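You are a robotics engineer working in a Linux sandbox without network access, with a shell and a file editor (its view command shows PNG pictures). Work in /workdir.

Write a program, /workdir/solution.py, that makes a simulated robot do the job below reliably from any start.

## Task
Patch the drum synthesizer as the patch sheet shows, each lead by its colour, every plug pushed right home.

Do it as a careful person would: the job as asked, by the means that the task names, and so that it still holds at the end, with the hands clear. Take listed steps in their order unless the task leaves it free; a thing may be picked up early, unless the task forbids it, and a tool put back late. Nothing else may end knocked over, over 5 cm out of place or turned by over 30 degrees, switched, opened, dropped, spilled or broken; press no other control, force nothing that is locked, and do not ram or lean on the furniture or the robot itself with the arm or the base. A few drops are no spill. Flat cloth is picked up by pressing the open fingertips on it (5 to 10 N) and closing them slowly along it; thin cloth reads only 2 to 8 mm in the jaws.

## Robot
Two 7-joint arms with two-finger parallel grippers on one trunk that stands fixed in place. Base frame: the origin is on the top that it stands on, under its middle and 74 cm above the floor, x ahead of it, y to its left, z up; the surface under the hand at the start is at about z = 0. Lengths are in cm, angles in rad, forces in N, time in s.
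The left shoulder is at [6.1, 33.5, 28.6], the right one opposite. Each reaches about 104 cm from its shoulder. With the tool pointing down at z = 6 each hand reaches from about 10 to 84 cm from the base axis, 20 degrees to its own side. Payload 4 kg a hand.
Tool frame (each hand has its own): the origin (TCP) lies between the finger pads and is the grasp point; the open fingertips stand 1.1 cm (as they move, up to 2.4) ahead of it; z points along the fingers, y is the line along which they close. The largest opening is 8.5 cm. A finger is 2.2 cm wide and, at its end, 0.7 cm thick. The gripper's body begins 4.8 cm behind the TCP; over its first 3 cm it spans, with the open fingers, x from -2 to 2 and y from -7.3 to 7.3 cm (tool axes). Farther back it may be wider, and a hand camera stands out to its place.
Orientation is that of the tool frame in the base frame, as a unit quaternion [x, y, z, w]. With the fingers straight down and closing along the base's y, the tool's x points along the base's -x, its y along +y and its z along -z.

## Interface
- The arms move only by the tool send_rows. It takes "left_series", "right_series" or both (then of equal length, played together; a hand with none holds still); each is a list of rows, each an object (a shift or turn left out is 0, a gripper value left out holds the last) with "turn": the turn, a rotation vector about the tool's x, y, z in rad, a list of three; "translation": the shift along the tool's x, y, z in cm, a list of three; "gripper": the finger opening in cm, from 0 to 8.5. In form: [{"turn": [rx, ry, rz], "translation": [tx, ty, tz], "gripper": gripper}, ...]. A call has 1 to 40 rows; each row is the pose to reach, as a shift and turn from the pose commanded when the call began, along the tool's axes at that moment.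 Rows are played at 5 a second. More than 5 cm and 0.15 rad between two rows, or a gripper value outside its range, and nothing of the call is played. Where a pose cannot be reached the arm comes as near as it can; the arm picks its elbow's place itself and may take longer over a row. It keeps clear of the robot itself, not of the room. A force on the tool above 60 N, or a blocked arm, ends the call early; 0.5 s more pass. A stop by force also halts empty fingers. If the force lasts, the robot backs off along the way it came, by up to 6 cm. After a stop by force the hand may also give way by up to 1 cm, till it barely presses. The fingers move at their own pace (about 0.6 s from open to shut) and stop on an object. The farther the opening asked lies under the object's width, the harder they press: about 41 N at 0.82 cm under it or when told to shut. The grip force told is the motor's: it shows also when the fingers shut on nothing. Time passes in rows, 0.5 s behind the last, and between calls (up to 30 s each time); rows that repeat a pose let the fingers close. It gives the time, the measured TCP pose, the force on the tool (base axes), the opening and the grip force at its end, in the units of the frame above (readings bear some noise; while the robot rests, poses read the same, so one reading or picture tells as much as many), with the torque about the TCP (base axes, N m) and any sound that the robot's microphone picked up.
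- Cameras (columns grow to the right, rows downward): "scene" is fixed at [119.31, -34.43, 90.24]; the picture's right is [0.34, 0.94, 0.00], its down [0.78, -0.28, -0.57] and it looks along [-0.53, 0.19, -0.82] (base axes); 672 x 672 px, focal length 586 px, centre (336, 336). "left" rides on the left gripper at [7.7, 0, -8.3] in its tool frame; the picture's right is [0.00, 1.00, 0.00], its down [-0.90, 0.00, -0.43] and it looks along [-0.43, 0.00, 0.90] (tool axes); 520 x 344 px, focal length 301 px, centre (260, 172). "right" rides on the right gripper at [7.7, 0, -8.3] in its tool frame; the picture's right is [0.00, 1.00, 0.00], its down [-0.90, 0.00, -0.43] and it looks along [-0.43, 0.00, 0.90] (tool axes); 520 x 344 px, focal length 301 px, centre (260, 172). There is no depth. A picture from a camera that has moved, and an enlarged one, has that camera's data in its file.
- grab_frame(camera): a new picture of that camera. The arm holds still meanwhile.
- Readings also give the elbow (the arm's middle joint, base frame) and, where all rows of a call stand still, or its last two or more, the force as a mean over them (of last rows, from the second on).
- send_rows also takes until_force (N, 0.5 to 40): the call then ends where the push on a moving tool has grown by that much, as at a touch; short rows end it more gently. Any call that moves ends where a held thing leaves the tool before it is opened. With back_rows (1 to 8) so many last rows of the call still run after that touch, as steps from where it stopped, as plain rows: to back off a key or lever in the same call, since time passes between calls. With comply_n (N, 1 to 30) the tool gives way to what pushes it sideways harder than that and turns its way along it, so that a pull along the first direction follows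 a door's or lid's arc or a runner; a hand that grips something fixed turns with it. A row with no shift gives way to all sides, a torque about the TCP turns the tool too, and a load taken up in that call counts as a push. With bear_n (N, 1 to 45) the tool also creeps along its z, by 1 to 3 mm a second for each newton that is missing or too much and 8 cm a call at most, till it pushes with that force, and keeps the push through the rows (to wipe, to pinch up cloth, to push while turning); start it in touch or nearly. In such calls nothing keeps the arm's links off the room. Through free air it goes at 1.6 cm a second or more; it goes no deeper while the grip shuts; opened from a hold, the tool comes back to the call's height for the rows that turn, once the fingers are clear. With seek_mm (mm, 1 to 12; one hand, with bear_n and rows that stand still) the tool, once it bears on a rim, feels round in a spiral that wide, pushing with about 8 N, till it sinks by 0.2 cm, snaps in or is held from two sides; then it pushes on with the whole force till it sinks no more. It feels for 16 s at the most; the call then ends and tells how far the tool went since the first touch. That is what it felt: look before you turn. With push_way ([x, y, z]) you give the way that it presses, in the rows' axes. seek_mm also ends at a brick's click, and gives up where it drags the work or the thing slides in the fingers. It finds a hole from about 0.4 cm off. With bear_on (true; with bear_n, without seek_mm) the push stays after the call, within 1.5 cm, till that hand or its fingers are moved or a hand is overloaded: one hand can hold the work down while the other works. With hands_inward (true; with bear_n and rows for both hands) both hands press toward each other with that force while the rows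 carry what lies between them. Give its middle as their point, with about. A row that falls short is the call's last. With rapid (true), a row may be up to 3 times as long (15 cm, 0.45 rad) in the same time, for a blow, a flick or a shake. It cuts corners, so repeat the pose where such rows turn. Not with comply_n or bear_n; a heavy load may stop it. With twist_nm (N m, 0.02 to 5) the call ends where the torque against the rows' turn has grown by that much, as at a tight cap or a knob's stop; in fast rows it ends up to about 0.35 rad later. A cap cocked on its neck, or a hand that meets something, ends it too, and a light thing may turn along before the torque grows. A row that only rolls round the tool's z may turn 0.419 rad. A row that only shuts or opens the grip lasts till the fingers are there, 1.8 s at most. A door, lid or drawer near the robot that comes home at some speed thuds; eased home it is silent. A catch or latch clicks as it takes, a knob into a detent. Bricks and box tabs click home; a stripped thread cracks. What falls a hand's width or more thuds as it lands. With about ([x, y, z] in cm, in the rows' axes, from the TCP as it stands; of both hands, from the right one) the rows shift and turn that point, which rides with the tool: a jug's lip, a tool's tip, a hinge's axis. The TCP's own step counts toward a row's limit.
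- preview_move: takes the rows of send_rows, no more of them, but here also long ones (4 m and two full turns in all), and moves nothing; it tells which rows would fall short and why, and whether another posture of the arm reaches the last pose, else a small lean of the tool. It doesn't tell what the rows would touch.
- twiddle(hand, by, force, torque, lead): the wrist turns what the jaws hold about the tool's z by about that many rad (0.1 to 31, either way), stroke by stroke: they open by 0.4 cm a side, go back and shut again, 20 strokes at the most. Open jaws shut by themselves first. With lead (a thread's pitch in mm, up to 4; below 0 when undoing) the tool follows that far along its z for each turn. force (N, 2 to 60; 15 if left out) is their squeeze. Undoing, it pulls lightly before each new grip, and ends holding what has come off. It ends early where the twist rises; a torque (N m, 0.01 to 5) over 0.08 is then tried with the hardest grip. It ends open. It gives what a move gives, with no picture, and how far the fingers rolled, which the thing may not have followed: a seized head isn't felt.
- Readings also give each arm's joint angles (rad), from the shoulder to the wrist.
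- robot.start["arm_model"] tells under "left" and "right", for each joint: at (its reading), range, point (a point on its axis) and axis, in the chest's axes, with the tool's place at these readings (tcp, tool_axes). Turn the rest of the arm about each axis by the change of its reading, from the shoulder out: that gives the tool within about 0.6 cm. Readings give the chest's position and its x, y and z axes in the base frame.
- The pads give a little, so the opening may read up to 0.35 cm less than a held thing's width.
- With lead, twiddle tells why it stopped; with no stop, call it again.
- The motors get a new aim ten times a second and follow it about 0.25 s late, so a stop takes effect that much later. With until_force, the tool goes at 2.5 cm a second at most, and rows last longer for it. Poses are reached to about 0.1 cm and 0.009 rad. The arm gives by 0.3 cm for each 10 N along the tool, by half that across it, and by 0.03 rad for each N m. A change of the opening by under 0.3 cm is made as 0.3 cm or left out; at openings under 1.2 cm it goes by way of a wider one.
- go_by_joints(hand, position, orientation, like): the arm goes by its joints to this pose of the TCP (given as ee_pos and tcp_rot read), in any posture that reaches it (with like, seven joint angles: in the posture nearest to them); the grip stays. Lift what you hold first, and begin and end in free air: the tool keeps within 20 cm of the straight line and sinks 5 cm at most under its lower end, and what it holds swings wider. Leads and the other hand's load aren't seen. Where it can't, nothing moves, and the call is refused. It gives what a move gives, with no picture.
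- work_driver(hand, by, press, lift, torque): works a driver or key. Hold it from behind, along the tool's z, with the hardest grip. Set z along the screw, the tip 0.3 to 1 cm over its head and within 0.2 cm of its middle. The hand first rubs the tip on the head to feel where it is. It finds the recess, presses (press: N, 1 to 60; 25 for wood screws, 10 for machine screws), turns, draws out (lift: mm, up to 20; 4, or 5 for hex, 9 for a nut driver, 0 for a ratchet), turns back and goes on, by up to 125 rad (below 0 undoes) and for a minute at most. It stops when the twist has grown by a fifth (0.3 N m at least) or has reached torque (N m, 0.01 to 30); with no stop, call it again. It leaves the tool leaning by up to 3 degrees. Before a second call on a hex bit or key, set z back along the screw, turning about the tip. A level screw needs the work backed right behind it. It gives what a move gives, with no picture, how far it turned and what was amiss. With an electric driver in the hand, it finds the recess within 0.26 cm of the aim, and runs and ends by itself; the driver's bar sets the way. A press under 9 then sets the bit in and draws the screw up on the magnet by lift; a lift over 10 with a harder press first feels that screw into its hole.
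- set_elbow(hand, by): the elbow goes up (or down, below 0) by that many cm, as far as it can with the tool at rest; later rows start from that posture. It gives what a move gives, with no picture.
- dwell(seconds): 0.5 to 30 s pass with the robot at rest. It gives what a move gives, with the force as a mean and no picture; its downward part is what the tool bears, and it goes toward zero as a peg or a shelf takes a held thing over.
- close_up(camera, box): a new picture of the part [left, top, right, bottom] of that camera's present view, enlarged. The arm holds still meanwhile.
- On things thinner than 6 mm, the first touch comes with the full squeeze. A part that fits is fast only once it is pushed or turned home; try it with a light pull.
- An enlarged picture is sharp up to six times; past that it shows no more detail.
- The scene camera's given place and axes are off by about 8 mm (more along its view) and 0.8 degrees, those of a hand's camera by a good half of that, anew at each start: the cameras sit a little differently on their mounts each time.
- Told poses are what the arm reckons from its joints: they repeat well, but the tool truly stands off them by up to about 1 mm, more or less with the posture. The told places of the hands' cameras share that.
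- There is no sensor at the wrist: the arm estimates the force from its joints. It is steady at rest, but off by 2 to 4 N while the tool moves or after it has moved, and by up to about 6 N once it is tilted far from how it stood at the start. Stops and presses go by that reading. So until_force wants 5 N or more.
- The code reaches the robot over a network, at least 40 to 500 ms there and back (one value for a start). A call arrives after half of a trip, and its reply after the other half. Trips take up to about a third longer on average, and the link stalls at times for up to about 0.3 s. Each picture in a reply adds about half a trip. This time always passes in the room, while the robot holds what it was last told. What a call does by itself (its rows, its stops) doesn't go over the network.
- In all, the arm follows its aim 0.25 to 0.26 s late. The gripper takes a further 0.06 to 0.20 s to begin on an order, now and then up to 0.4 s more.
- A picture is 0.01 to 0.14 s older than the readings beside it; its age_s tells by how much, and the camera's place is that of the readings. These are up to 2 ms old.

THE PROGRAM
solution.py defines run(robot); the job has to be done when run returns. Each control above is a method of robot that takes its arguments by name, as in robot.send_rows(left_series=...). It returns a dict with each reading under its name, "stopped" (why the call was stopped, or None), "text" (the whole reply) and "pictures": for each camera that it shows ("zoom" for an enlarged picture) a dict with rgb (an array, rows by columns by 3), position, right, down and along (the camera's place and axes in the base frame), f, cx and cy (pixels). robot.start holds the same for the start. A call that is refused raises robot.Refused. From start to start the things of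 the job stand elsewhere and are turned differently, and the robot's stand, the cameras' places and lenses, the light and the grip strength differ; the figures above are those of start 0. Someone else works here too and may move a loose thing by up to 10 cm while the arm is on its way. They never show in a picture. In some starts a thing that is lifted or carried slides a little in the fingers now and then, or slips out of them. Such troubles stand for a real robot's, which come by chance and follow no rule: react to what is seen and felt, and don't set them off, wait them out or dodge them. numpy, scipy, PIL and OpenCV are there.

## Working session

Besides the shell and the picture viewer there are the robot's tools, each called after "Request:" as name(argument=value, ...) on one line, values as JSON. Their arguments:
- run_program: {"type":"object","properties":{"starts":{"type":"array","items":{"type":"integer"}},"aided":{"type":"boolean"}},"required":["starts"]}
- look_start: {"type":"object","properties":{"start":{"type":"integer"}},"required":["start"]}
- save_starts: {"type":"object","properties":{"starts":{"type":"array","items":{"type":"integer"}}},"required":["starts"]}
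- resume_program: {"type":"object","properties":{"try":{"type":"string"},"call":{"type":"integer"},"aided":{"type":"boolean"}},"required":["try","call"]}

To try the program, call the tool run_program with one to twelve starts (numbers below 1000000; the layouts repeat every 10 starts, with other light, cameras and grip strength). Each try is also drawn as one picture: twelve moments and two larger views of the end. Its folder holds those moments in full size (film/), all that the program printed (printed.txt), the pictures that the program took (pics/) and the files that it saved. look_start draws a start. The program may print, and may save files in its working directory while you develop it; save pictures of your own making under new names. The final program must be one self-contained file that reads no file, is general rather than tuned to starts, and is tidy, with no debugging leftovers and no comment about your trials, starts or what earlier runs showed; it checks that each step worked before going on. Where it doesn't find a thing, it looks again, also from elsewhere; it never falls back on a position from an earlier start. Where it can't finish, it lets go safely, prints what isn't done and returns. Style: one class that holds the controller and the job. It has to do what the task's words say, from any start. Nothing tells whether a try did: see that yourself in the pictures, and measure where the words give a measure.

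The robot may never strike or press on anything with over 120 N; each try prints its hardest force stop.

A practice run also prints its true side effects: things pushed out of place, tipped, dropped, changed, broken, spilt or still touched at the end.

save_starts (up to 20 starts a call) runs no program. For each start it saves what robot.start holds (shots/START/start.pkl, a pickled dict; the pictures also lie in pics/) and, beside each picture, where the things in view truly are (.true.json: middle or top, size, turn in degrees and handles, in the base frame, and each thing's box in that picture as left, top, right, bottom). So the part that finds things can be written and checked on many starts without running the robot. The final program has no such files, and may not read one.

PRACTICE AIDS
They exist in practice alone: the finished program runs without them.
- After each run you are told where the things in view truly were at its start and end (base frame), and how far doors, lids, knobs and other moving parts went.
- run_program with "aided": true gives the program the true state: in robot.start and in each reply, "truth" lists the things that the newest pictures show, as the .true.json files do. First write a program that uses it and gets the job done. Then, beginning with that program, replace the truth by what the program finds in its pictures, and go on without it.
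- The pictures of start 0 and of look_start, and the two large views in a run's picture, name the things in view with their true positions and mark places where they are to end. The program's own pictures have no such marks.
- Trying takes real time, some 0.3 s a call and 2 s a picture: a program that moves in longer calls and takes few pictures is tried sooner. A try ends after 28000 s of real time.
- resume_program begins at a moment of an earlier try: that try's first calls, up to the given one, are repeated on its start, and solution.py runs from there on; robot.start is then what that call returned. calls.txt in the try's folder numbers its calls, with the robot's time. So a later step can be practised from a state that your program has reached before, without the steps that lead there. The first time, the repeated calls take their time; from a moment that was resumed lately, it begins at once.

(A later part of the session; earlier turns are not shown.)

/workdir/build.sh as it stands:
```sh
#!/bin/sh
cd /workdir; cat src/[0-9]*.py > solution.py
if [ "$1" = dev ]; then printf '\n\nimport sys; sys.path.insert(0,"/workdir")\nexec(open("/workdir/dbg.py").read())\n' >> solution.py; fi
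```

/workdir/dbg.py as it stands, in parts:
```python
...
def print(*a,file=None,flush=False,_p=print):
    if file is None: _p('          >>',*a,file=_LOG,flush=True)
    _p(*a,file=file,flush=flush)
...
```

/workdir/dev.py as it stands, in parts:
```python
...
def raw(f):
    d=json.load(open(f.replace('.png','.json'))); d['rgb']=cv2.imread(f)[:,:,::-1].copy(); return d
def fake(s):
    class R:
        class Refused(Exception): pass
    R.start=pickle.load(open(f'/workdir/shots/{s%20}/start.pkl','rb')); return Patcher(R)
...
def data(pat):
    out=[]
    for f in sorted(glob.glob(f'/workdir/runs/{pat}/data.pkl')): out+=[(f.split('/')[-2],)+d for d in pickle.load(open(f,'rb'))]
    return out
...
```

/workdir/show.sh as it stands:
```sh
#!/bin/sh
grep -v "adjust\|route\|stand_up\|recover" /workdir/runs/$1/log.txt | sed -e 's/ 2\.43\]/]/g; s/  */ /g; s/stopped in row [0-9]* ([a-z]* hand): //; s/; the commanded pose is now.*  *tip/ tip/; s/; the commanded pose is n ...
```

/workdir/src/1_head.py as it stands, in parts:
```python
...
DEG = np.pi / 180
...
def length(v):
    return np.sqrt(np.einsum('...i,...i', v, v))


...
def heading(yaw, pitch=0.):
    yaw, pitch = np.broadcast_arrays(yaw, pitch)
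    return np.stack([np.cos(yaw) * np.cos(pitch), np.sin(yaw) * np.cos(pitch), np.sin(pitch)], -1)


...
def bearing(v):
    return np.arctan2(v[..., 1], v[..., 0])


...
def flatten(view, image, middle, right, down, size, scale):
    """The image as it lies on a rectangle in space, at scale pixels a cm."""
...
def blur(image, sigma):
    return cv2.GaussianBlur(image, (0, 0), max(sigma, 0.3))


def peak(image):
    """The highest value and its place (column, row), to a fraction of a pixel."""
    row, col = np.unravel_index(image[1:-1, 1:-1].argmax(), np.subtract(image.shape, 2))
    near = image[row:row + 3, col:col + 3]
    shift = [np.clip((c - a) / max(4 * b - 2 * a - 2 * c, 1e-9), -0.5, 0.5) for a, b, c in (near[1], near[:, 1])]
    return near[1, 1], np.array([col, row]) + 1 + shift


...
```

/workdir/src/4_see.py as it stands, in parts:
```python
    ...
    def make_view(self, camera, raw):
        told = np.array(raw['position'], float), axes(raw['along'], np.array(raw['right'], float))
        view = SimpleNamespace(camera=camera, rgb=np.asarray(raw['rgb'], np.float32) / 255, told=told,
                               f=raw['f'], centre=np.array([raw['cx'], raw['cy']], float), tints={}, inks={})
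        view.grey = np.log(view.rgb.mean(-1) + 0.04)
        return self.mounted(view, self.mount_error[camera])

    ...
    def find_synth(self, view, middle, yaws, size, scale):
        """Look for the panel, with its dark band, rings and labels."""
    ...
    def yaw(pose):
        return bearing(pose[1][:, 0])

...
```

```bash
cd /workdir && ./brief.sh 019_start20 019_start29 | cut -c1-420
```

```text
## 019_start20 REST REST 
32#24 yellow0 (22,-12)@270 g1.3 k30 t7 !!something is under the fingers 
54#44 white0 (-34,-9)@247 g0.1 b52/0.9 b54/1.0 b21/1.2 J11@346 b22/1.2 t6:-0.1 sank:-1.8 SNAP 
113#81 white1 NONE REST NONE NONE (42,12)@216/13 sc0.69 g1.8 !!the plug has moved 
180#114 white1 NONE REST NONE NONE NONE NONE NONE (-27,20)@91 sc0.72 g1.5 !!the fingers did not close on the barrel REST TRACK moved [-0. -0. 0.] 0.0 
286#176 white1 (-28,19)@295 sc0.63 g1.0 !!the plug has moved 
312#193 green1 (32,-12)@270 g0.2 b61/0.9 b62/1.1 b23/1.1 J15@346 b25/1.3 t6:-0.1 sank:-2.0 SNAP 
371#231 green2 (37,-11)@323 g0.2 b58/0.9 b57/1.1 b25/1.2 J5@16 b27/1.4 SNAP 
430#273 orange3 (-28,14)@281 g0.1 b57/1.4 b57/1.6 b13/1.6 TRACK moved [ 8.08 -8.24 0. ] 0.0 J4@151 b14/1.7 t6:-1.1 SNAP TRACK moved [-8.07 8.24 0. ] 0.0 
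501#320 orange4 (-31,3)@187/-16 g0.1 b61/1.2 b61/1.2 b25/1.2 J14@346 b26/1.3 t6:-0.1 sank:-1.7 t28:-2.2 SNAP 
566#365 yellow5 (22,-12)@270 g1.7 k30 t7 !!something is under the fingers REST TRACK moved [0.01 0.01 0. ] 0.0 
612#389 yellow5 (22,-12)@270 g1.7 k30 b65/0.9 b64/1.0 b16/1.2 J12@331 b18/1.2 t6:0.0 sank:-1.9 SNAP 
678#428 yellow6 (26,-12)@303 g0.4 b64/0.9 b63/0.9 b40/1.0 b35/1.1 J2@136 b36/1.1 t6:-0.6 sank:-1.6 t28:-2.7 b37/1.2 b35/1.2 J2@136 b34/1.2 t6:-1.1 t28:-2.5 b37/1.2 b34/1.3 J2@136 b34/1.2 t6:-1.2 t28:-2.5 b35/1.2 !!the plug did not go into its jack LAY_DOWN 
889#542 yellow6 (34,-5)@7 g0.3 b59/1.0 b57/1.1 b22/1.2 J2@151 b22/1.3 t6:-0.9 SNAP 
954#583 blue7 t10 (42,-12)@270 g0.2 b59/1.0 b60/1.2 b21/1.3 J10@151 b42/1.7E1.2 t6:-0.2 STOP:heard None tip -0.29 [-7.7 -2.9 5.9] w1.:-0.3 b24/1.8 b22/1.6 J10@151 b23/1.7 t6:-1.2 SNAP 
1088#648 blue8 (29,-11)@3 g0.2 b59/1.1 b58/1.2 b20/1.2 J1@136 t10:5.1 !!the hand met something LAY_DOWN 
1175#695 blue8 (-33,6)@174 g0.3 b45/1.2E0.9 b42/1.3E1.2 b16/1.2 J1@151 t10:4.6 !!the hand met something LAY_DOWN REST TRACK moved [-0.07 -0.05 0. ] -0.3 REST REST END 8 {'red': 0, 'orange': 0, 'yellow': 0, 'green': 0, 'blue': 2, 'white': 3} cpu 50
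## 019_start29 REST REST 
27#24 orange0 (-28,8)@272 g5.4 k-60 !!the fingers did not close on the barrel 
59#46 orange0 (-28,8)@256 g3.3 b51/1.5 b50/1.4 b10/1.5 J4@285 b10/1.5 SNAP 
117#81 orange1 (-23,5)@235 g2.7 k-40 !!the fingers did not close on the barrel 
153#100 orange1 (-24,6)@223/-9 g1.8 k-34 b53/1.5 b53/1.6 b11/1.4 J14@300 b11/1.6 SNAP 
207#140 red2 (-25,-3)@280 g7.5 k-70 b68/1.2 b68/1.2 b19/1.2 J0@300 b19/1.3 t6:-0.2 sank:-1.9 t28:-2.0 SNAP !!the hand met something t20:1.6 LAY_DOWN FORCE 14 after leap [-13. 3. 5.] STOP:the arm was blocked; the commanded pose :-0.7 FORCE 15 after leap [-13. 3. 7.] t6 TRACK moved [1.16 0.05 0. ] 0.3 
298#194 red2 (-32,-8)@237 g1.2 b44/1.0 b47/1.1 TRACK moved [-11.51 -0.08 0. ] 0.0 b15/1.1 TRACK moved [11.51 0.07 0. ] 0.0 J0@315 t10:4.0 !!the hand met something LAY_DOWN 
375#242 green2 (32,-12)@269 g1.5 b46/1.1 b45/1.0 b18/1.1 J15@315 b18/1.2 t6:-1.1 SNAP 
449#283 green3 (39,-13)@321 g0.2 b49/0.9 b50/0.9 b20/1.1 J5@270 b21/1.2 t6:-1.1 SNAP REST TRACK moved [-0.01 -0. 0. ] 0.0 
525#332 red4 (-31,-6)@191 g0.6 b62/0.9 b64/0.8 t15:-1.9 b30/0.8 J0@300 t10:4.0 !!the hand met something LAY_DOWN 
598#373 blue4 (42,-12)@270 g2.0 b39/1.0 b41/0.9 b14/1.3 J10@285 b14/1.3 SNAP 
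673#415 blue5 NONE REST NONE NONE NONE !!no plug was found within reach 
742#457 blue5 REST NONE NONE NONE !!no plug was found within reach REST TRACK moved [ 0.01 -0. 0. ] 0.0 
820#497 blue5 REST (-5,-3)@129 sc0.59 g0.9 !!the plug has moved 
868#529 yellow5 (22,-12)@269 g0.8 b64/1.0 b65/1.1 b23/1.2 J12@270 b16/1.4 t6:-0.1 sank:-0.8 t28:-0.8 b7/1.1E1.6 b20/0.1 !!the plug has to be taken anew LAY_DOWN 
984#590 yellow5 (30,-12)@9 g0.8 b60/1.0 b59/1.1 b21/1.3 J12@270 b22/1.5 t6:-1.2 SNAP 
1046#628 yellow6 (32,-7)@16 g0.4 b63/0.9 b62/1.0 b18/1.1 J2@60 b20/1.2 t6:-0.1 sank:-1.7 t28:-1.9 SNAP 
1131#673 white7 t10 t10 t10 t10 t10 t10 !!a cable holds the hand 
1176#696 white7 t10 t10 t10 t10 t10 t10 !!a cable holds the hand REST t10 TRACK moved [-0.03 0.01 0. ] 0.0 
1233#727 white7 (-36,-6)@261 g4.6 k-50 b32/1.4 b31/1.6 b13/1.4 J11@270 b13/1.5 SNAP REST REST END 8 {'red': 3, 'orange': 0, 'yellow': 0, 'green': 0, 'blue': 3, 'white': 0} cpu 53
```

```bash
cd /workdir && ./brief.sh 019_start21 019_start24 | cut -c1-420; ls runs/019_start20 runs/019_start20/film
```

```text
## 019_start21 REST REST 
26#23 red0 (-25,6)@269 g6.0 k-70 !!the fingers did not close on the barrel 
58#48 red0 (-25,5)@261 g5.2 k-60 b82/-1.5E0.7 !!the fingers did not close on the barrel 
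98#75 yellow0 (21,-12)@270 g1.1 b64/1.1 b63/1.2 b27/1.1 J12@270 b27/1.2 t6:-1.1 SNAP 
158#111 yellow1 (26,-11)@304 g0.2 b60/0.9 b58/1.1 b24/1.1 J2@270 b26/1.1 t6:-1.1 SNAP 
219#153 white2 (-36,16)@260 g6.1 k-70 b33/4.0E1.3 b39/2.1 b39/2.7 !!the arm fell short LAY_DOWN 
282#193 white2 (-20,13)@360 sc0.71 g8.1 k170 b-111/-2.0E21.7 b-111/-2.0E22.4 !!the plug has to be taken anew LAY_DOWN 
329#224 orange2 (-35,-2)@240 g1.6 k-30 b44/1.1 b44/1.3 b14/1.2 J4@330 b15/1.3 t6:-1.1 SNAP 
404#266 orange3 (-31,-2)@204 g0.1 b53/0.9 b55/1.1 b24/1.1 J14@270 b25/1.1 SNAP REST TRACK moved [ 0.01 -0.02 0. ] 0.0 
486#312 white4 (15,18)@118 g1.8 b89/1.3 b89/1.3 b51/1.8 b51/1.8 J3@270 b55/1.8 t6:-0.1 sank:-1.9 SNAP 
579#366 white5 (16,18)@108/-25 g0.2 b60/1.2 b63/0.9 b26/1.2 J11@270 b27/1.0 t6:-0.8 t28:-1.8 SNAP REST TRACK moved [0.01 0.01 0. ] 0.0 
674#418 red6 (-23,5)@249 g6.4 k-70 !!the fingers did not close on the barrel 
707#437 green6 (31,-12)@270 g0.8 b45/0.8 b45/1.0 b16/1.0 J15@315 b13/0.9 t6:0.0 sank:-2.5 t28:-2.6 b18/0.3 !!the plug has to be taken anew LAY_DOWN 
790#485 blue6 (41,-12)@271 g2.0 b40/0.9 b41/0.9 b18/1.0 J10@270 b18/0.9 t6:-1.1 SNAP 
850#524 blue7 NONE REST (32,-6)@11/-11 g0.4 b61/1.0 b61/1.1 b24/1.2 J1@285 b25/1.3 t6:-1.1 SNAP 
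936#577 green8 (30,-12)@355 g0.5 b67/0.9 b67/1.0 b34/1.1 J15@270 b35/1.1 t6:-0.4 sank:-2.0 SNAP 
1006#615 green9 (37,-13)@313 g0.4 b48/1.0 b49/1.1 b22/1.1 J5@270 b19/1.1 t6:-1.2 SNAP 
1074#655 red10 (-23,4)@251 g6.8 k-70 b74/2.1 b69/2.8 b66/2.7 b70/2.9 !!the plug has to be taken anew LAY_DOWN REST TRACK moved [ 0.02 -0.03 0. ] 0.0 
1147#695 red10 (-24,-6)@254 g5.8 k-50 !!the fingers did not close on the barrel 
1180#712 red10 (-20,-3)@269 sc0.78 (-25,-6)@246 sc0.76 g3.9 k-40 b66/0.9 b94/-0.3E2.2 !!the fingers did not close on the barrel REST TRACK moved [-0. -0. 0.] 0.0 
1245#751 red10 (-24,-5)@245 g3.6 k-50 !!the fingers did not close on the barrel REST REST END 10 {'red': 7, 'orange': 0, 'yellow': 0, 'green': 0, 'blue': 0, 'white': 0} cpu 51
## 019_start24 REST REST 
34#23 red0 (-22,7)@272 g1.2 b51/1.2 b51/1.2 b17/1.3 J0@1 b18/1.3 t6:-0.1 SNAP 
100#61 red1 (-26,8)@211 g0.4 b63/1.3 b62/1.3 b18/1.3 J13@346 b19/1.3 SNAP 
172#103 green2 (31,-12)@270 g0.3 b64/1.2 b65/1.3 b21/1.3 J15@346 b22/1.3 SNAP 
241#140 green3 (38,-10)@325 g0.2 b58/1.0 b58/1.1 b20/1.4 TRACK moved [ 7.99 -8.27 0. ] 0.0 J5@16 b21/1.5E20.8 t6:-1.1 t28:-2.0 b23/1.4E24.1 TRACK moved [-8.29 8.11 0. ] -1.2 b21/1.4 J5@17 b21/1.4E11.2 t6:-1.1 SNAP 
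358#207 orange4 (-33,6)@298 g3.7 k-50 b49/1.3 b49/1.3 b19/1.3 J4@137 b18/1.3 t6:-1.0 t28:-2.0 b21/1.5 b21/1.5 J4@122 b21/1.4 t6:-1.1 b31/0.8 b23/0.7 !!the plug has to be taken anew LAY_DOWN 
539#296 white4 (-32,-7)@253 g3.2 k-50 b45/0.5 b47/2.2 b47/2.8 b46/2.8 !!the plug has to be taken anew LAY_DOWN 
604#336 white4 (-26,-3)@295 g2.7 k-40 b43/1.5 b46/1.5 b10/1.5 J11@92 b7/1.4 t6:0.1 sank:-1.5 t28:-1.7 STOP:the arm was blocked; the commanded pose :-1.7 !!the hand met something t20:-0.5 LAY_DOWN t6 TRACK moved [-0.84 0.36 0. ] 2.0 
707#388 blue4 (40,-13)@268 g0.2 b52/1.0 b52/1.0 b18/1.1 J10@90 b19/1.1 t6:-0.1 sank:-1.7 t28:-1.9 SNAP 
801#436 blue5 (29,-13)@349/-12 g0.1 b61/1.2 b62/1.1 b21/1.3 J1@15 b22/1.4 t6:-0.1 sank:-1.8 t28:-1.9 SNAP !!the hand met something t20:-0.1 LAY_DOWN t6 TRACK moved [-2.29 -0.54 0. ] -6.7 
903#485 blue5 REST NONE NONE NONE NONE NONE NONE NONE NONE NONE !!no plug was found within reach REST TRACK moved [-0. 0.01 0. ] 0.0 
1008#552 blue5 NONE REST (-9,4)@80 sc0.64 g3.1 !!the plug has moved REST TRACK moved [ 0. -0. 0.] 0.0 
1078#586 white5 (-26,-8)@231/-13 g0.6 b46/1.1 b46/1.0 b16/1.0 J11@337 t10:5.2 !!the hand met something LAY_DOWN FORCE 24 after leap [ 19. -46. 1.] 
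1159#633 yellow5 (20,-12)@279/11 g1.7 t7 !!something is under the fingers 
1196#651 yellow5 (20,-13)@278/10 g1.5 b87/1.3 b86/1.2 b47/1.5 b47/1.5 J12@337 b47/1.5 t6:-0.0 sank:-1.1 t28:-1.4 t40:-2.3 b48/1.5 b47/1.5 b46/1.5 J12@337 b48/1.4 t6:-0.0 sank:-1.7 t28:-1.9 t40:-2.3 b49/1.5 b46/1.5 b47/1.4 J12@337 b48/1.4 t6:-1.0 t28:-1.9 t40:-2.2 b52/1.5 !!the plug did not go into its jack LAY_DOWN REST TRACK moved [0. 0.01 0. ] 0.0 REST REST END 5 {'red': 0, 'orange': 1, 'yellow': 2, 'green': 0, 'bl
runs/019_start20:
calls.txt
data.pkl
film
film.png
log.txt
pics
printed.txt
solution.py

runs/019_start20/film:
00_0s.png
01_179s.png
02_334s.png
03_502s.png
04_638s.png
05_746s.png
06_911s.png
07_1013s.png
08_1088s.png
09_1176s.png
10_1252s.png
11_1286s.png
```

```bash
cd /workdir && cat pics.py mont.py; ./show.sh 019_start29 | sed -n '/===== blue 4/,/===== blue 5/p' | head -20; python3 pics.py 019_start29 590 700; python3 pics.py 019_start20 100 200
```

```text
import sys,glob,json,os
run,a,b=sys.argv[1],float(sys.argv[2]),float(sys.argv[3])
calls=[l.split() for l in open(f'/workdir/runs/{run}/calls.txt') if l[:1].isdigit() or l[:1]==' ']
T=[float(c[1]) for c in calls if c[3] in('grab_frame','close_up')]
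F=[f for f in sorted(glob.glob(f'/workdir/runs/{run}/pics/*.png'),key=lambda f:int(os.path.basename(f).split('_')[0])) if not os.path.basename(f).startswith('000_')]
print(' '.join(f for f,t in zip(F,T) if a<=t<=b and (len(sys.argv)<5 or any(k in f for k in sys.argv[4:]))))
import sys
from PIL import Image, ImageDraw
def mont(files,out,cols=2,scale=1.0):
    ims=[Image.open(f).convert('RGB') for f in files]
    ims=[i.resize((int(i.width*scale),int(i.height*scale)),Image.LANCZOS) if scale!=1 else i for i in ims]
    w=max(i.width for i in ims);h=max(i.height for i in ims)
    rows=(len(ims)+cols-1)//cols
    m=Image.new('RGB',(w*cols,h*rows))
    for k,(i,f) in enumerate(zip(ims,files)):
        ImageDraw.Draw(i).text((3,3),f.split('/')[-1],fill=(255,255,0))
        m.paste(i,((k%cols)*w,(k//cols)*h))
    m.save(out)
if __name__=='__main__':
    mont(sys.argv[3:],'/tmp/m.png',int(sys.argv[1]),float(sys.argv[2]))
598 ===== blue 4 free [42.6 -12.2 -4.9]@269,0 s1.00 [46.9 -12.1 -4.9]@269,0 s0.85
610 examine [42.5 -12. -4.9]@270,-1 s0.99 off 0.2 ERR 0.09
610 grasp left cost 2.0 tilt 50 skew 20 roll 0 open 3.3
622 held b39 s0.98 B[-0.07] y0.10 sc0.51 w1.33 | true b40 s1.19 B[-0.24] TIPERR [-0.03 0.15 -0.11]
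623 held b41 s0.94 B[-0.1] y0.04 sc0.52 w1.33 | true b40 s1.20 B[-0.29] TIPERR [0.04 0.09 -0.21]
656 held b14 s1.26 B[-0.45] y0.10 sc0.49 w1.33 | true b14 s1.31 B[-0.55] TIPERR [0.1 0.07 -0.04]
656 insert 10 yaw 285 cost 0.2
663 held b14 s1.28 B[-0.57] y0.09 sc0.49 w1.33 | true b14 s1.35 B[-0.52] TIPERR [-0.04 0.1 -0.07]
670 heard touch 28 snap tip -2.97 [-5.4 -4.4 3.5] w1.33
673 ===== blue 5 [46.9 -12.1 -4.9]@269,0 s0.85
/workdir/runs/019_start29/pics/403_scene.png /workdir/runs/019_start29/pics/404_scene.png /workdir/runs/019_start29/pics/405_zoom.png /workdir/runs/019_start29/pics/406_zoom.png /workdir/runs/019_start29/pics/407_zoom.png /workdir/runs/019_start29/pics/411_zoom.png /workdir/runs/019_start29/pics/413_zoom.png /workdir/runs/019_start29/pics/417_left.png /workdir/runs/019_start29/pics/421_zoom.png /workdir/runs/019_start29/pics/423_zoom.png /workdir/runs/019_start29/pics/424_scene.png /workdir/runs/019_start29/pics/437_zoom.png /workdir/runs/019_start29/pics/438_scene.png /workdir/runs/019_start29/pics/441_zoom.png /workdir/runs/019_start29/pics/447_scene.png /workdir/runs/019_start29/pics/448_scene.png /workdir/runs/019_start29/pics/449_zoom.png /workdir/runs/019_start29/pics/453_zoom.png /workdir/runs/019_start29/pics/455_zoom.png /workdir/runs/019_start29/pics/457_scene.png /workdir/runs/019_start29/pics/458_scene.png /workdir/runs/019_start29/pics/459_zoom.png /workdir/runs/019_start29/pics/461_zoom.png /workdir/runs/019_start29/pics/464_zoom.png
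/workdir/runs/019_start20/pics/094_scene.png /workdir/runs/019_start20/pics/095_scene.png /workdir/runs/019_start20/pics/096_zoom.png /workdir/runs/019_start20/pics/101_zoom.png /workdir/runs/019_start20/pics/103_zoom.png /workdir/runs/019_start20/pics/105_scene.png /workdir/runs/019_start20/pics/106_scene.png /workdir/runs/019_start20/pics/107_zoom.png /workdir/runs/019_start20/pics/109_zoom.png /workdir/runs/019_start20/pics/111_zoom.png /workdir/runs/019_start20/pics/115_zoom.png /workdir/runs/019_start20/pics/118_zoom.png /workdir/runs/019_start20/pics/120_zoom.png /workdir/runs/019_start20/pics/123_zoom.png /workdir/runs/019_start20/pics/125_zoom.png /workdir/runs/019_start20/pics/129_right.png /workdir/runs/019_start20/pics/133_scene.png /workdir/runs/019_start20/pics/134_scene.png /workdir/runs/019_start20/pics/135_zoom.png /workdir/runs/019_start20/pics/138_zoom.png /workdir/runs/019_start20/pics/140_zoom.png /workdir/runs/019_start20/pics/143_scene.png /workdir/runs/019_start20/pics/144_scene.png /workdir/runs/019_start20/pics/145_zoom.png /workdir/runs/019_start20/pics/147_zoom.png /workdir/runs/019_start20/pics/149_zoom.png
```

```bash
cd /workdir && P=runs/019_start29/pics; Q=runs/019_start20/pics; python3 mont.py 2 0.9 $P/404_scene.png $P/438_scene.png $Q/106_scene.png $Q/107_zoom.png
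```

```text
(no output)
```

View /tmp/m.png

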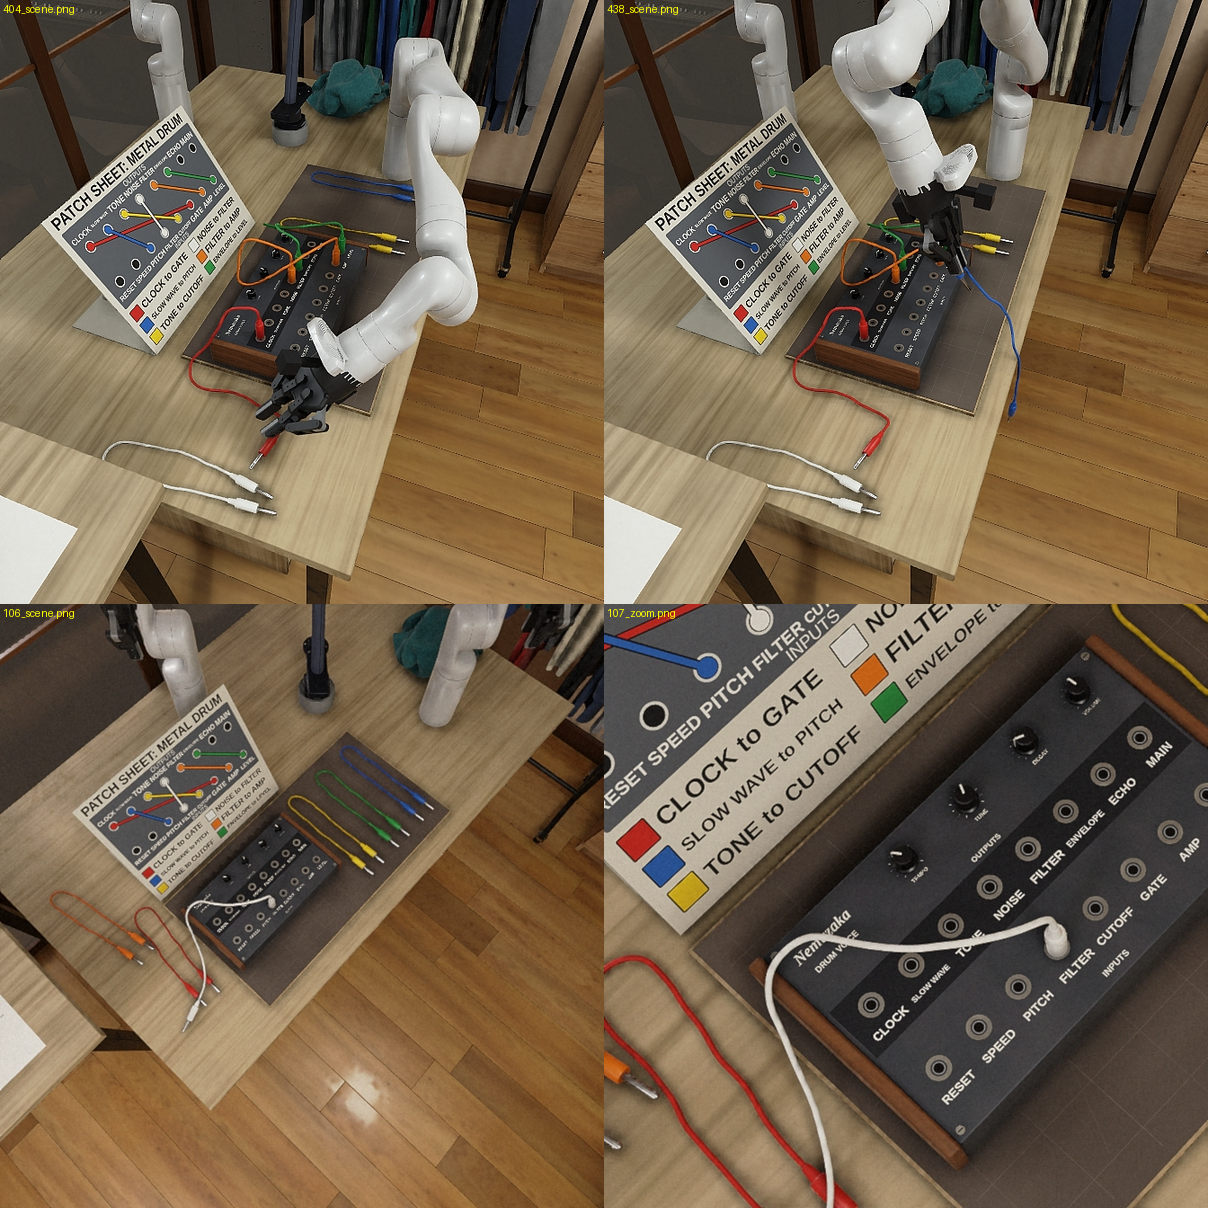

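```bash
cd /workdir && awk '$2>=620 && $2<=675' runs/019_start29/calls.txt | cut -c1-230; grep -m3 adjust runs/019_start29/log.txt | tail -1 | cut -c1-200; ./show.sh 019_start29 | sed -n '/===== white 7/,$p' | head -24
```

```text
384 620.2 s send_rows
385 621.5 s send_rows
386 621.6 s close_up
387 623.4 s send_rows
388 623.5 s close_up
389 623.7 s grab_frame
390 628.0 s go_by_joints
391 631.5 s go_by_joints
392 636.4 s go_by_joints
393 641.2 s go_by_joints
394 645.6 s send_rows
395 647.9 s send_rows
396 650.5 s send_rows
397 651.5 s send_rows
398 652.4 s send_rows
399 653.8 s send_rows
400 655.8 s send_rows
401 655.9 s close_up
402 656.2 s grab_frame
403 659.1 s go_by_joints
404 662.7 s send_rows
405 662.8 s close_up
406 664.2 s send_rows
407 667.0 s send_rows
408 669.8 s send_rows
409 671.3 s send_rows
410 672.9 s send_rows
411 673.1 s grab_frame
412 673.3 s grab_frame
413 673.6 s close_up
  14    23 adjust 0.014 [16, 15, 16, 13] [61.33 27.38  6.73] -179.85 {'scene': array([ 0.37,  0.24, -1.7 ,  0.16, -0.24,  0.27]), 'left': array([-0.47, -0.17,  0.21, -0.14,  0.2 ,  0.24])}
1131 ===== white 7 [-39.1 -6.8 -6.1]@276,0 s1.00 [-36.5 -5.5 -6.1]@261,0 s1.00
1138 stop touch 10 [-5.4 3.7 17.3] w2.41
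1144 stop touch 10 [-8.4 -1.4 17.1] w2.41
1150 stop touch 10 [-13.4 1.5 15.2] w2.44
1158 stop touch 10 [-8.3 -1.4 17.2] w2.41
1164 stop touch 10 [-3.1 -4.3 16.7] w2.41
1171 stop touch 10 [-8.4 -1.5 17.1] w2.41
white lead: a cable holds the hand
1176 ===== white 7 [-39.2 -6.7 -6.1]@275,0 s1.00 [-36.6 -5.5 -6.1]@261,0 s1.00
1181 stop touch 10 [-5.3 3.7 17.9] w2.41
1187 stop touch 10 [-8.4 -1.5 17.1] w2.41
1193 stop touch 10 [-13.4 1.5 15.3] w2.44
1199 stop touch 10 [-8.3 -1.4 17.2] w2.41
1206 stop touch 10 [-3.3 -4.3 16.9] w2.41
1212 stop touch 10 [-8.3 -1.4 17.2] w2.41
white lead: a cable holds the hand
1217 rest
1221 stop touch 10 [-5.3 3.7 17.9] w2.41
1233 TRACK moved [-0.03 0.01 0.] 0.0
1233 ===== white 7 [-39.3 -7. -6.1]@272,0 s1.00 [-36.5 -5.5 -6.1]@261,0 s1.00
1242 examine [-36.2 -5.5 -6.]@261,2 s1.00 off 0.4 ERR 0.12
1242 grasp left cost 4.6 tilt 59 skew -50 roll 0 open 5.8
1259 held b32 s1.43 B[-0.43] y0.13 sc0.41 w1.33 | true b31 s1.42 B[-0.44] TIPERR [0.09 0.06 -0.02]
1262 held b31 s1.57 B[-0.53] y0.15 sc0.40 w1.33 | true b31 s1.46 B[-0.54] TIPERR [0.06 0.06 0.1]
```

```bash
cd /workdir && ls runs/019_start29/film; python3 pics.py 019_start29 1125 1235 scene; grep -n "^ *\(66[5-9]\|67[0-9]\)" runs/019_start29/calls.txt | cut -c1-100 | head -3; tail -5 runs/019_start29/printed.txt
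```

```text
00_0s.png
01_171s.png
02_432s.png
03_598s.png
04_743s.png
05_821s.png
06_950s.png
07_1029s.png
08_1098s.png
09_1177s.png
10_1262s.png
11_1336s.png
/workdir/runs/019_start29/pics/708_scene.png /workdir/runs/019_start29/pics/709_scene.png /workdir/runs/019_start29/pics/731_scene.png /workdir/runs/019_start29/pics/732_scene.png /workdir/runs/019_start29/pics/754_scene.png /workdir/runs/019_start29/pics/755_scene.png /workdir/runs/019_start29/pics/762_scene.png /workdir/runs/019_start29/pics/764_scene.png
665:665 1125.1 s send_rows
666:666 1127.8 s send_rows
667:667 1129.2 s send_rows
blue lead: no plug was found within reach
blue lead: the plug has moved
yellow lead: the plug has to be taken anew
white lead: a cable holds the hand
white lead: a cable holds the hand
```

```bash
cd /workdir && python3 - <<'E'
from PIL import Image
P='runs/019_start29/'
a=Image.open(P+'pics/709_scene.png').crop((130,60,560,490)).resize((600,600),Image.LANCZOS)
b=Image.open(P+'pics/732_scene.png').crop((130,60,560,490)).resize((600,600),Image.LANCZOS)
m=Image.new('RGB',(1200,600)); m.paste(a,(0,0)); m.paste(b,(600,0)); m.save('/tmp/m.png')
E
```

```text
(no output)
```

View /tmp/m.png

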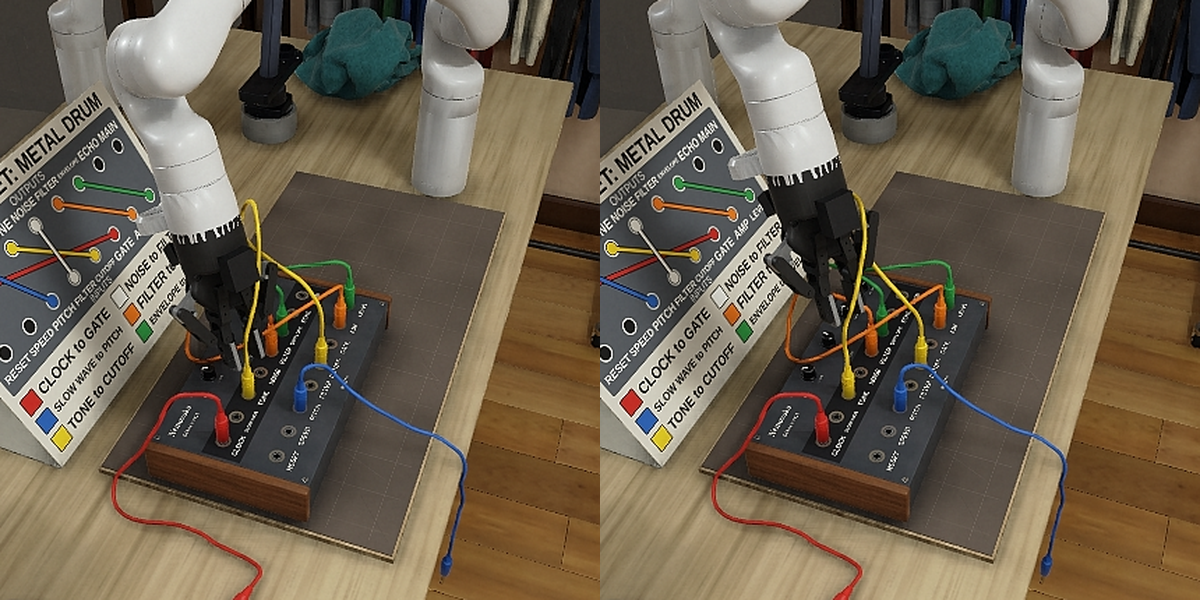

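```bash
cd /workdir
./show.sh 019_start20 | sed -n '/===== yellow 0/,/===== white 0/p;/===== blue 8/,$p' | cut -c1-130 | head -40; python3 pics.py 019_start20 32 54 right; python3 pics.py 019_start20 1125 1150; python3 pics.py 019_start20 1205 1240
```

```text
32 ===== yellow 0 free [21.5 -12. -4.9]@270,0 s0.97 [25.7 -12. -4.9]@270,0 s0.96
38 examine [21.5 -11.7 -4.9]@270,1 s0.93 off 0.3 ERR 0.12
38 grasp right cost 1.3 tilt 31 skew 30 roll 0 open 3.9
47 stop touch 7 [21.2 -9.3 -2.1] w3.93
yellow lead: something is under the fingers
54 ===== white 0 free [-34.8 -8.6 -6.]@248,0 s1.00 [-38.8 -6.9 -6.]@246,0 s1.00
1088 ===== blue 8 [28.7 -11.2 -4.9]@3,0 s1.00
1109 examine [28.6 -10.9 -4.8]@3,2 s0.99 off 0.4 ERR 0.10
1109 grasp right cost 0.2 tilt 32 skew 0 roll 0 open 2.4
1122 held b59 s1.12 B[0.52] y-0.01 sc0.50 w1.36 | true b58 s1.34 B[0.2] TIPERR [0.19 -0.03 -0.21]
1124 held b58 s1.24 B[0.45] y-0.00 sc0.50 w1.36 | true b58 s1.40 B[0.16] TIPERR [0.16 0.07 -0.1]
1147 held b20 s1.22 B[0.23] y-0.06 sc0.50 w1.33 | true b22 s1.55 B[-0.15] TIPERR [0.1 -0.06 -0.24]
1147 insert 1 yaw 136 cost 0.6
1159 stop touch 10 tip 5.13 [-10. 3.6 11.7] w1.33
blue lead: the hand met something
1160 lay_down
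1175 ===== blue 8 [-34.2 6.2 -5.1]@170,-0 s0.00
1182 examine [-33.3 6. -6.]@174,-4 s0.99 off 1.4 ERR 0.12
1182 grasp right cost 0.3 tilt 33 skew -10 roll 0 open 2.8
1193 held b45 s1.18 B[0.01] y-0.01 sc0.48 w1.44 | true b55 s1.04 B[0.33] TIPERR [-0.68 -0.03 0.63]
1196 held b42 s1.28 B[-0.11] y-0.03 sc0.55 w1.44 | true b55 s1.15 B[0.25] TIPERR [-0.9 -0.05 0.81]
1222 held b16 s1.25 B[-0.05] y-0.15 sc0.53 w1.40 | true b15 s1.21 B[0.01] TIPERR [-0.01 -0.06 0.04]
1222 insert 1 yaw 151 cost 0.6
1233 stop touch 10 tip 4.57 [-10.3 3.8 11.2] w1.40
blue lead: the hand met something
1234 lay_down
1252 rest
1258 TRACK moved [-0.07 -0.05 0.] -0.3
1258 rest
1283 rest
1286 END 8 {'red': 0, 'orange': 0, 'yellow': 0, 'green': 0, 'blue': 2, 'white': 3} cpu 50
/workdir/runs/019_start20/pics/038_right.png
/workdir/runs/019_start20/pics/713_zoom.png /workdir/runs/019_start20/pics/714_scene.png
/workdir/runs/019_start20/pics/760_zoom.png /workdir/runs/019_start20/pics/761_scene.png
```

```bash
cd /workdir && python3 - <<'E'
from PIL import Image
P='runs/019_start20/'
a=Image.open(P+'pics/038_right.png').convert('RGB')
b=Image.open(P+'pics/761_scene.png').crop((130,170,450,490)).resize((560,560),Image.LANCZOS)
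import pickle,numpy as np,sys
from types import SimpleNamespace
D=pickle.load(open(P+'data.pkl','rb'))
V=D[-1][4]; c=Image.fromarray(V[0]['rgb']).resize((560,560))
m=Image.new('RGB',(1120,904)); m.paste(b,(0,0)); m.paste(c,(560,0)); m.paste(a,(0,560)); m.paste(Image.fromarray(V[1]['rgb']),(560,560)); m.save('/tmp/m.png')
E
```

```text
(no output)
```

View /tmp/m.png

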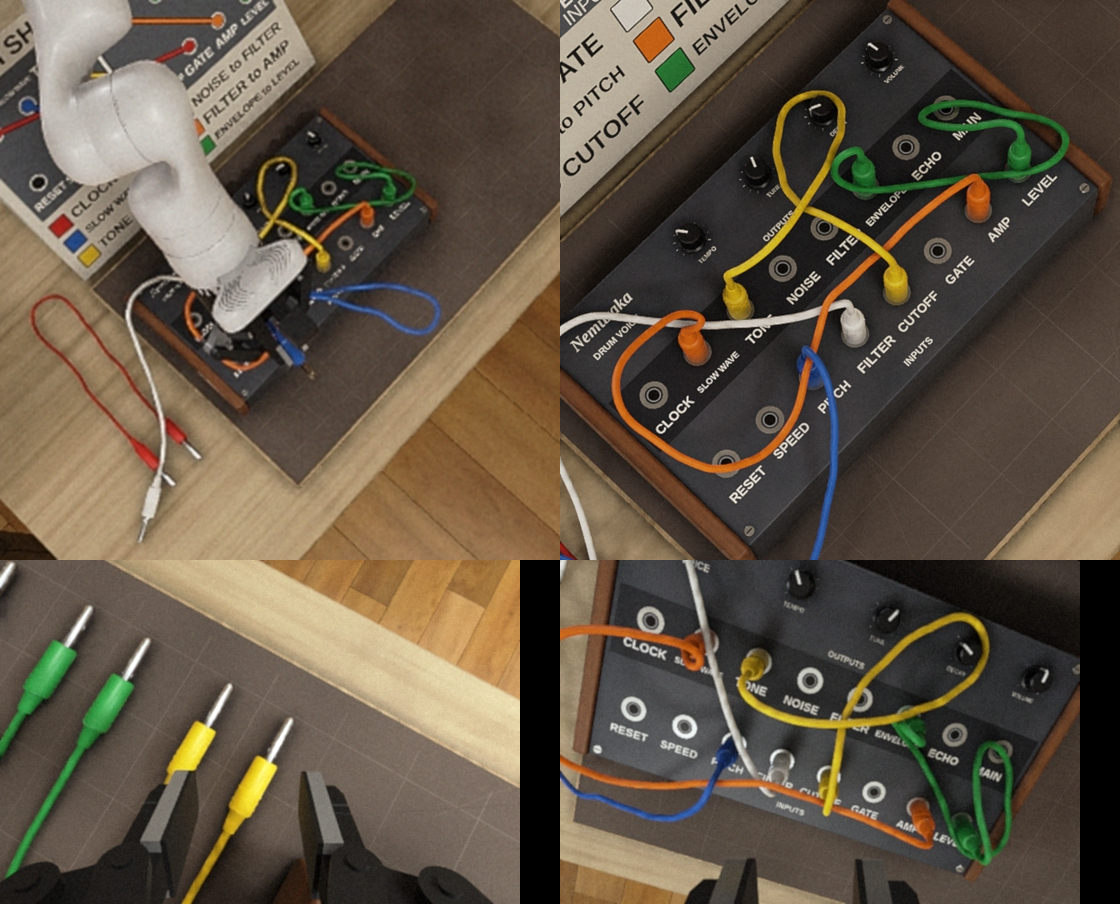

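```bash
cd /workdir && ./build.sh && cat t12.py dev.py ed.py t7.py
```

```text
from dev import *
import os
for run in sys.argv[1:]:
    s=int(run.split('start')[1]); P=fake(s)
    W=[d for d in pickle.load(open(f'runs/{run}/data.pkl','rb')) if d[0]=='lying'][0][-1]; P.synth,P.mat,P.sheet=W
    fs=sorted(glob.glob(f'runs/{run}/pics/*_scene.png')); out=[]; port=None; t0=time.time()
    for f in fs[1:] if fs[0].endswith('000_scene.png') else fs:
        v=P.make_view('scene',raw(f)); yaws=P.yaw(P.synth)+np.arange(-20,21,2.5)*DEG
        l,(m,R)=P.find_synth(v,P.synth[0],yaws,(58,42),3)
        if port is None:
            m0,R0=m,R; port=flatten(v,blur(v.grey,0.7),m+1.5*R[:,1],R[:,0],-R[:,1],(35,19),3); port=port-blur(port,5)
        v.grey=v.grey-blur(v.grey,9)
        l2,m2,r2,_=P.match(v,port,3,[(m0+1.5*R0[:,1],heading(y),heading(y-np.pi/2)) for y in bearing(R0[:,0])+np.arange(-20,21,2.5)*DEG],(58,42))
        out.append('%.2f/%.1f~%.2f/%.1f'%(l,length(m-m0),l2,length(m2-m0-1.5*R0[:,1])))
    print(run,' '.join(out),'%.2fs'%((time.time()-t0)/len(fs)))
import sys,json,glob,pickle,time,cv2,numpy as np
sys.path.insert(0,'/workdir')
import solution as S
from solution import *
np.set_printoptions(precision=2,suppress=True,linewidth=170)
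def raw(f):
    d=json.load(open(f.replace('.png','.json'))); d['rgb']=cv2.imread(f)[:,:,::-1].copy(); return d
def fake(s):
    class R:
        class Refused(Exception): pass
    R.start=pickle.load(open(f'/workdir/shots/{s%20}/start.pkl','rb')); return Patcher(R)
def truth(s):
    T={}
    for k in (s%10,s%10+10):
        for c in ('scene','left','right'):
            for t in json.load(open(f'/workdir/shots/{k}/pics/000_{c}.true.json'))['things']:
                if 'plug' in t['name']: T[(t['name'].split()[0],tuple(np.round(t['centre'],0)))]=t
    return [SimpleNamespace(colour=k[0],axis=heading((t['yaw']-90)*DEG),shoulder=np.array(t['centre'])+0.8*heading((t['yaw']-90)*DEG),score=1) for k,t in T.items()]
def img(view): return np.ascontiguousarray((view.rgb[:,:,::-1]*255).astype(np.uint8))
def line(im,view,P,col=(0,255,255),closed=False): cv2.polylines(im,[np.round((project(view,np.array(P))-0.5)*8).astype(np.int32)],closed,col,1,cv2.LINE_AA,3)
def tile(ims,cols,scale=1,out='/tmp/m.png'):
    ims=[cv2.resize(i,None,fx=scale,fy=scale,interpolation=cv2.INTER_AREA) for i in ims]
    h=max(i.shape[0] for i in ims); w=max(i.shape[1] for i in ims); M=np.zeros((h*((len(ims)+cols-1)//cols),w*cols,3),np.uint8)
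    for k,i in enumerate(ims): M[k//cols*h:k//cols*h+i.shape[0],k%cols*w:k%cols*w+i.shape[1]]=i
    cv2.imwrite(out,M)
def mkview(d):
    v=SimpleNamespace(**d); v.rgb=d['rgb'].astype(np.float32)/255; v.tints={}; v.inks={}; v.grey=np.log(v.rgb.mean(-1)+0.04); return v
def data(pat):
    out=[]
    for f in sorted(glob.glob(f'/workdir/runs/{pat}/data.pkl')): out+=[(f.split('/')[-2],)+d for d in pickle.load(open(f,'rb'))]
    return out
def strip(v,p,image=None,scale=40):
    ray=unit(p.shoulder-v.at); side=unit(np.cross(p.axis,ray))
    return flatten(v,v.rgb if image is None else image,behind(p,1.0),side,-p.axis,(3.5,9.5),scale)
def sub(f,a,b,count=1):
    s=open(f).read(); assert a in s,(f,a); open(f,'w').write(s.replace(a,b,count))
def between(f,a,b,new):
    s=open(f).read(); i=s.index(a); j=s.index(b,i) if b else len(s); open(f,'w').write(s[:i]+new+s[j:])
H,I,M,V,J=['/workdir/src/'+n for n in('1_head.py','2_init.py','3_move.py','4_see.py','5_job.py')]
D='/workdir/dbg.py'
from dev import *
W=pickle.load(open('/tmp/world.pkl','rb'))
def world(s):
    P=fake(s); P.synth,P.mat,P.sheet=W[s]
    T=truth(s); P.patch={'red':[0,13],'blue':[1,10],'yellow':[2,12],'white':[3,11],'orange':[4,14],'green':[5,15]}
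    P.loose={c:[p for p in T if p.colour==c] for c in P.patch}
    P.readings=dict(P.readings)
    for h in HANDS: setq(P,h,np.array([0,*REST,1.57]))
    P.hand=min(HANDS,key=lambda h:length(P.arms[h].shoulder-P.synth[0]))
    return P,T
def setq(P,h,q):
    p,R,_=P.forward(q,h); P.readings[h+'_joint angles']=q; P.readings[h+'_ee_pos']=p; P.readings[h+'_tcp_rot']=Rotation.from_matrix(R).as_quat(); P.readings[h+'_gripper_width']=2.4
G=grid(np.array([0, 18, 24, 30, 37, 44, 51, 57]), np.arange(-70, 71, 10),np.array([-60, -35, -16, -8, 0, 8, 16, 35, 60]), (0, 1))
if __name__=='__main__':
  for s in range(10):
    P,T=world(s); out=[]; t=time.time()
    for p in sorted(T,key=lambda p:(p.colour,P.to_synth(p.shoulder))):
        pl=P.grasp(p)
        out.append(p.colour[0]+(' --' if not pl else ' %.1f'%pl.cost+('' if pl.cost<1.5 else '(%d,%d,%d,%d)'%tuple(g[pl.index] for g in G))))
    print(s,P.hand,' | '.join(out),'%.1fs'%((time.time()-t)/len(T)))
```

```bash
cd /workdir && cat > t12.py <<'E'
from dev import *
def relief(P,v,k):
    sc=v.f/length(P.synth[0]-v.at); g=blur(v.grey,0.15*sc)-blur(v.grey,1.0*sc); return np.tanh(g/k).astype(np.float32)
def best(v,im,port,scale,mid,yaws,size):
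    t=cv2.resize(port,None,fx=scale/6,fy=scale/6,interpolation=cv2.INTER_AREA); t=t-t.mean(); t/=(t*t).sum(); out=[]
    for y in yaws:
        r,d=heading(y),heading(y-np.pi/2); L=cv2.matchTemplate(flatten(v,im,mid,r,d,size,scale),t,cv2.TM_CCORR)
        val,pl=peak(L); sh=(pl-(np.array(L.shape[::-1])-1)/2)/scale; out.append((val,mid+sh[0]*r+sh[1]*d,y,L))
    return max(out,key=lambda o:o[0])
for k in (0.1,0.2):
  for run in sys.argv[1:]:
    s=int(run.split('start')[1]); P=fake(s)
    W=[d for d in pickle.load(open(f'runs/{run}/data.pkl','rb')) if d[0]=='lying'][0][-1]; P.synth,P.mat,P.sheet=W
    fs=sorted(glob.glob(f'runs/{run}/pics/*_scene.png'),key=lambda f:int(f.split('/')[-1].split('_')[0]))
    fs=[f for f in fs if not f.endswith('000_scene.png')]
    v=P.make_view('scene',raw(fs[0])); l,(m0,R0)=P.find_synth(v,P.synth[0],P.yaw(P.synth)+np.arange(-3,3,0.5)*DEG,(42,26),4)
    port=flatten(v,relief(P,v,k),m0+1.5*R0[:,1],R0[:,0],-R0[:,1],(36,21),6); m0=m0+1.5*R0[:,1]; y0=bearing(R0[:,0]); res=[]
    for f in fs:
        v=P.make_view('scene',raw(f)); val,m,y,L=best(v,relief(P,v,k),port,3,m0,y0+np.arange(-30,31,2.5)*DEG,(66,52))
        r,c=np.unravel_index(L.argmax(),L.shape); L[max(r-5,0):r+6,max(c-5,0):c+6]=0
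        res.append((val,length(m-m0),L.max()/val))
    res=np.array(res); print(k,run,len(fs),'min val',np.sort(res[:,0])[:5],'rival',np.sort(res[:,2])[-4:],'moved',np.unique(res[res[:,1]>0.4,1].round(0),return_counts=True))
E
python3 t12.py 019_start20 019_start21 019_start24 019_start29
```

```text
0.1 019_start20 76 min val [0.44 0.44 0.45 0.46 0.47] rival [0.73 0.74 0.74 0.75] moved (array([], dtype=float64), array([], dtype=int64))
0.1 019_start21 76 min val [0.34 0.34 0.35 0.35 0.39] rival [0.69 0.7  0.71 0.74] moved (array([], dtype=float64), array([], dtype=int64))
0.1 019_start24 77 min val [0.39 0.39 0.39 0.39 0.4 ] rival [0.75 0.76 0.81 0.83] moved (array([0., 1., 3., 4.]), array([ 2,  9, 32,  2]))
0.1 019_start29 81 min val [0.32 0.38 0.38 0.44 0.45] rival [0.74 0.86 0.9  0.9 ] moved (array([1.]), array([64]))
0.2 019_start20 76 min val [0.46 0.46 0.47 0.48 0.49] rival [0.73 0.73 0.76 0.76] moved (array([], dtype=float64), array([], dtype=int64))
0.2 019_start21 76 min val [0.33 0.34 0.36 0.37 0.44] rival [0.7  0.71 0.72 0.75] moved (array([], dtype=float64), array([], dtype=int64))
0.2 019_start24 77 min val [0.39 0.41 0.41 0.42 0.42] rival [0.77 0.77 0.79 0.8 ] moved (array([0., 1., 3., 4.]), array([ 2,  9, 32,  2]))
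0.2 019_start29 81 min val [0.32 0.39 0.39 0.45 0.51] rival [0.74 0.85 0.9  0.91] moved (array([1.]), array([64]))
```

```bash
cd /workdir && sed -i 's/^for k in (0.1,0.2):/k=0.15\nfor a in (0.25,0.4):/; s/; m0=m0+1.5\*R0\[:,1\]; y0/; port=port-a*(np.roll(port,23,1)+np.roll(port,-23,1)); m0=m0+1.5*R0[:,1]; y0/' t12.py && python3 t12.py 019_start20 019_start21 019_start24 019_start29
```

```text
0.15 019_start20 76 min val [0.6  0.6  0.62 0.62 0.62] rival [0.57 0.59 0.62 0.62] moved (array([], dtype=float64), array([], dtype=int64))
0.15 019_start21 76 min val [0.46 0.46 0.53 0.53 0.58] rival [0.55 0.58 0.66 0.66] moved (array([], dtype=float64), array([], dtype=int64))
0.15 019_start24 77 min val [0.46 0.47 0.52 0.52 0.54] rival [0.63 0.65 0.65 0.66] moved (array([0., 1., 3., 4.]), array([ 2,  9, 29,  5]))
0.15 019_start29 81 min val [0.33 0.4  0.4  0.51 0.54] rival [0.59 0.73 0.79 0.8 ] moved (array([1.]), array([64]))
0.15 019_start20 76 min val [0.55 0.55 0.55 0.56 0.56] rival [0.47 0.49 0.49 0.5 ] moved (array([], dtype=float64), array([], dtype=int64))
0.15 019_start21 76 min val [0.42 0.42 0.52 0.53 0.54] rival [0.52 0.54 0.71 0.71] moved (array([], dtype=float64), array([], dtype=int64))
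0.15 019_start24 77 min val [0.35 0.37 0.39 0.43 0.45] rival [0.56 0.58 0.59 0.6 ] moved (array([0., 1., 3., 4.]), array([ 2,  9, 27,  7]))
0.15 019_start29 81 min val [0.26 0.3  0.3  0.43 0.44] rival [0.49 0.72 0.74 0.76] moved (array([1.]), array([64]))
```

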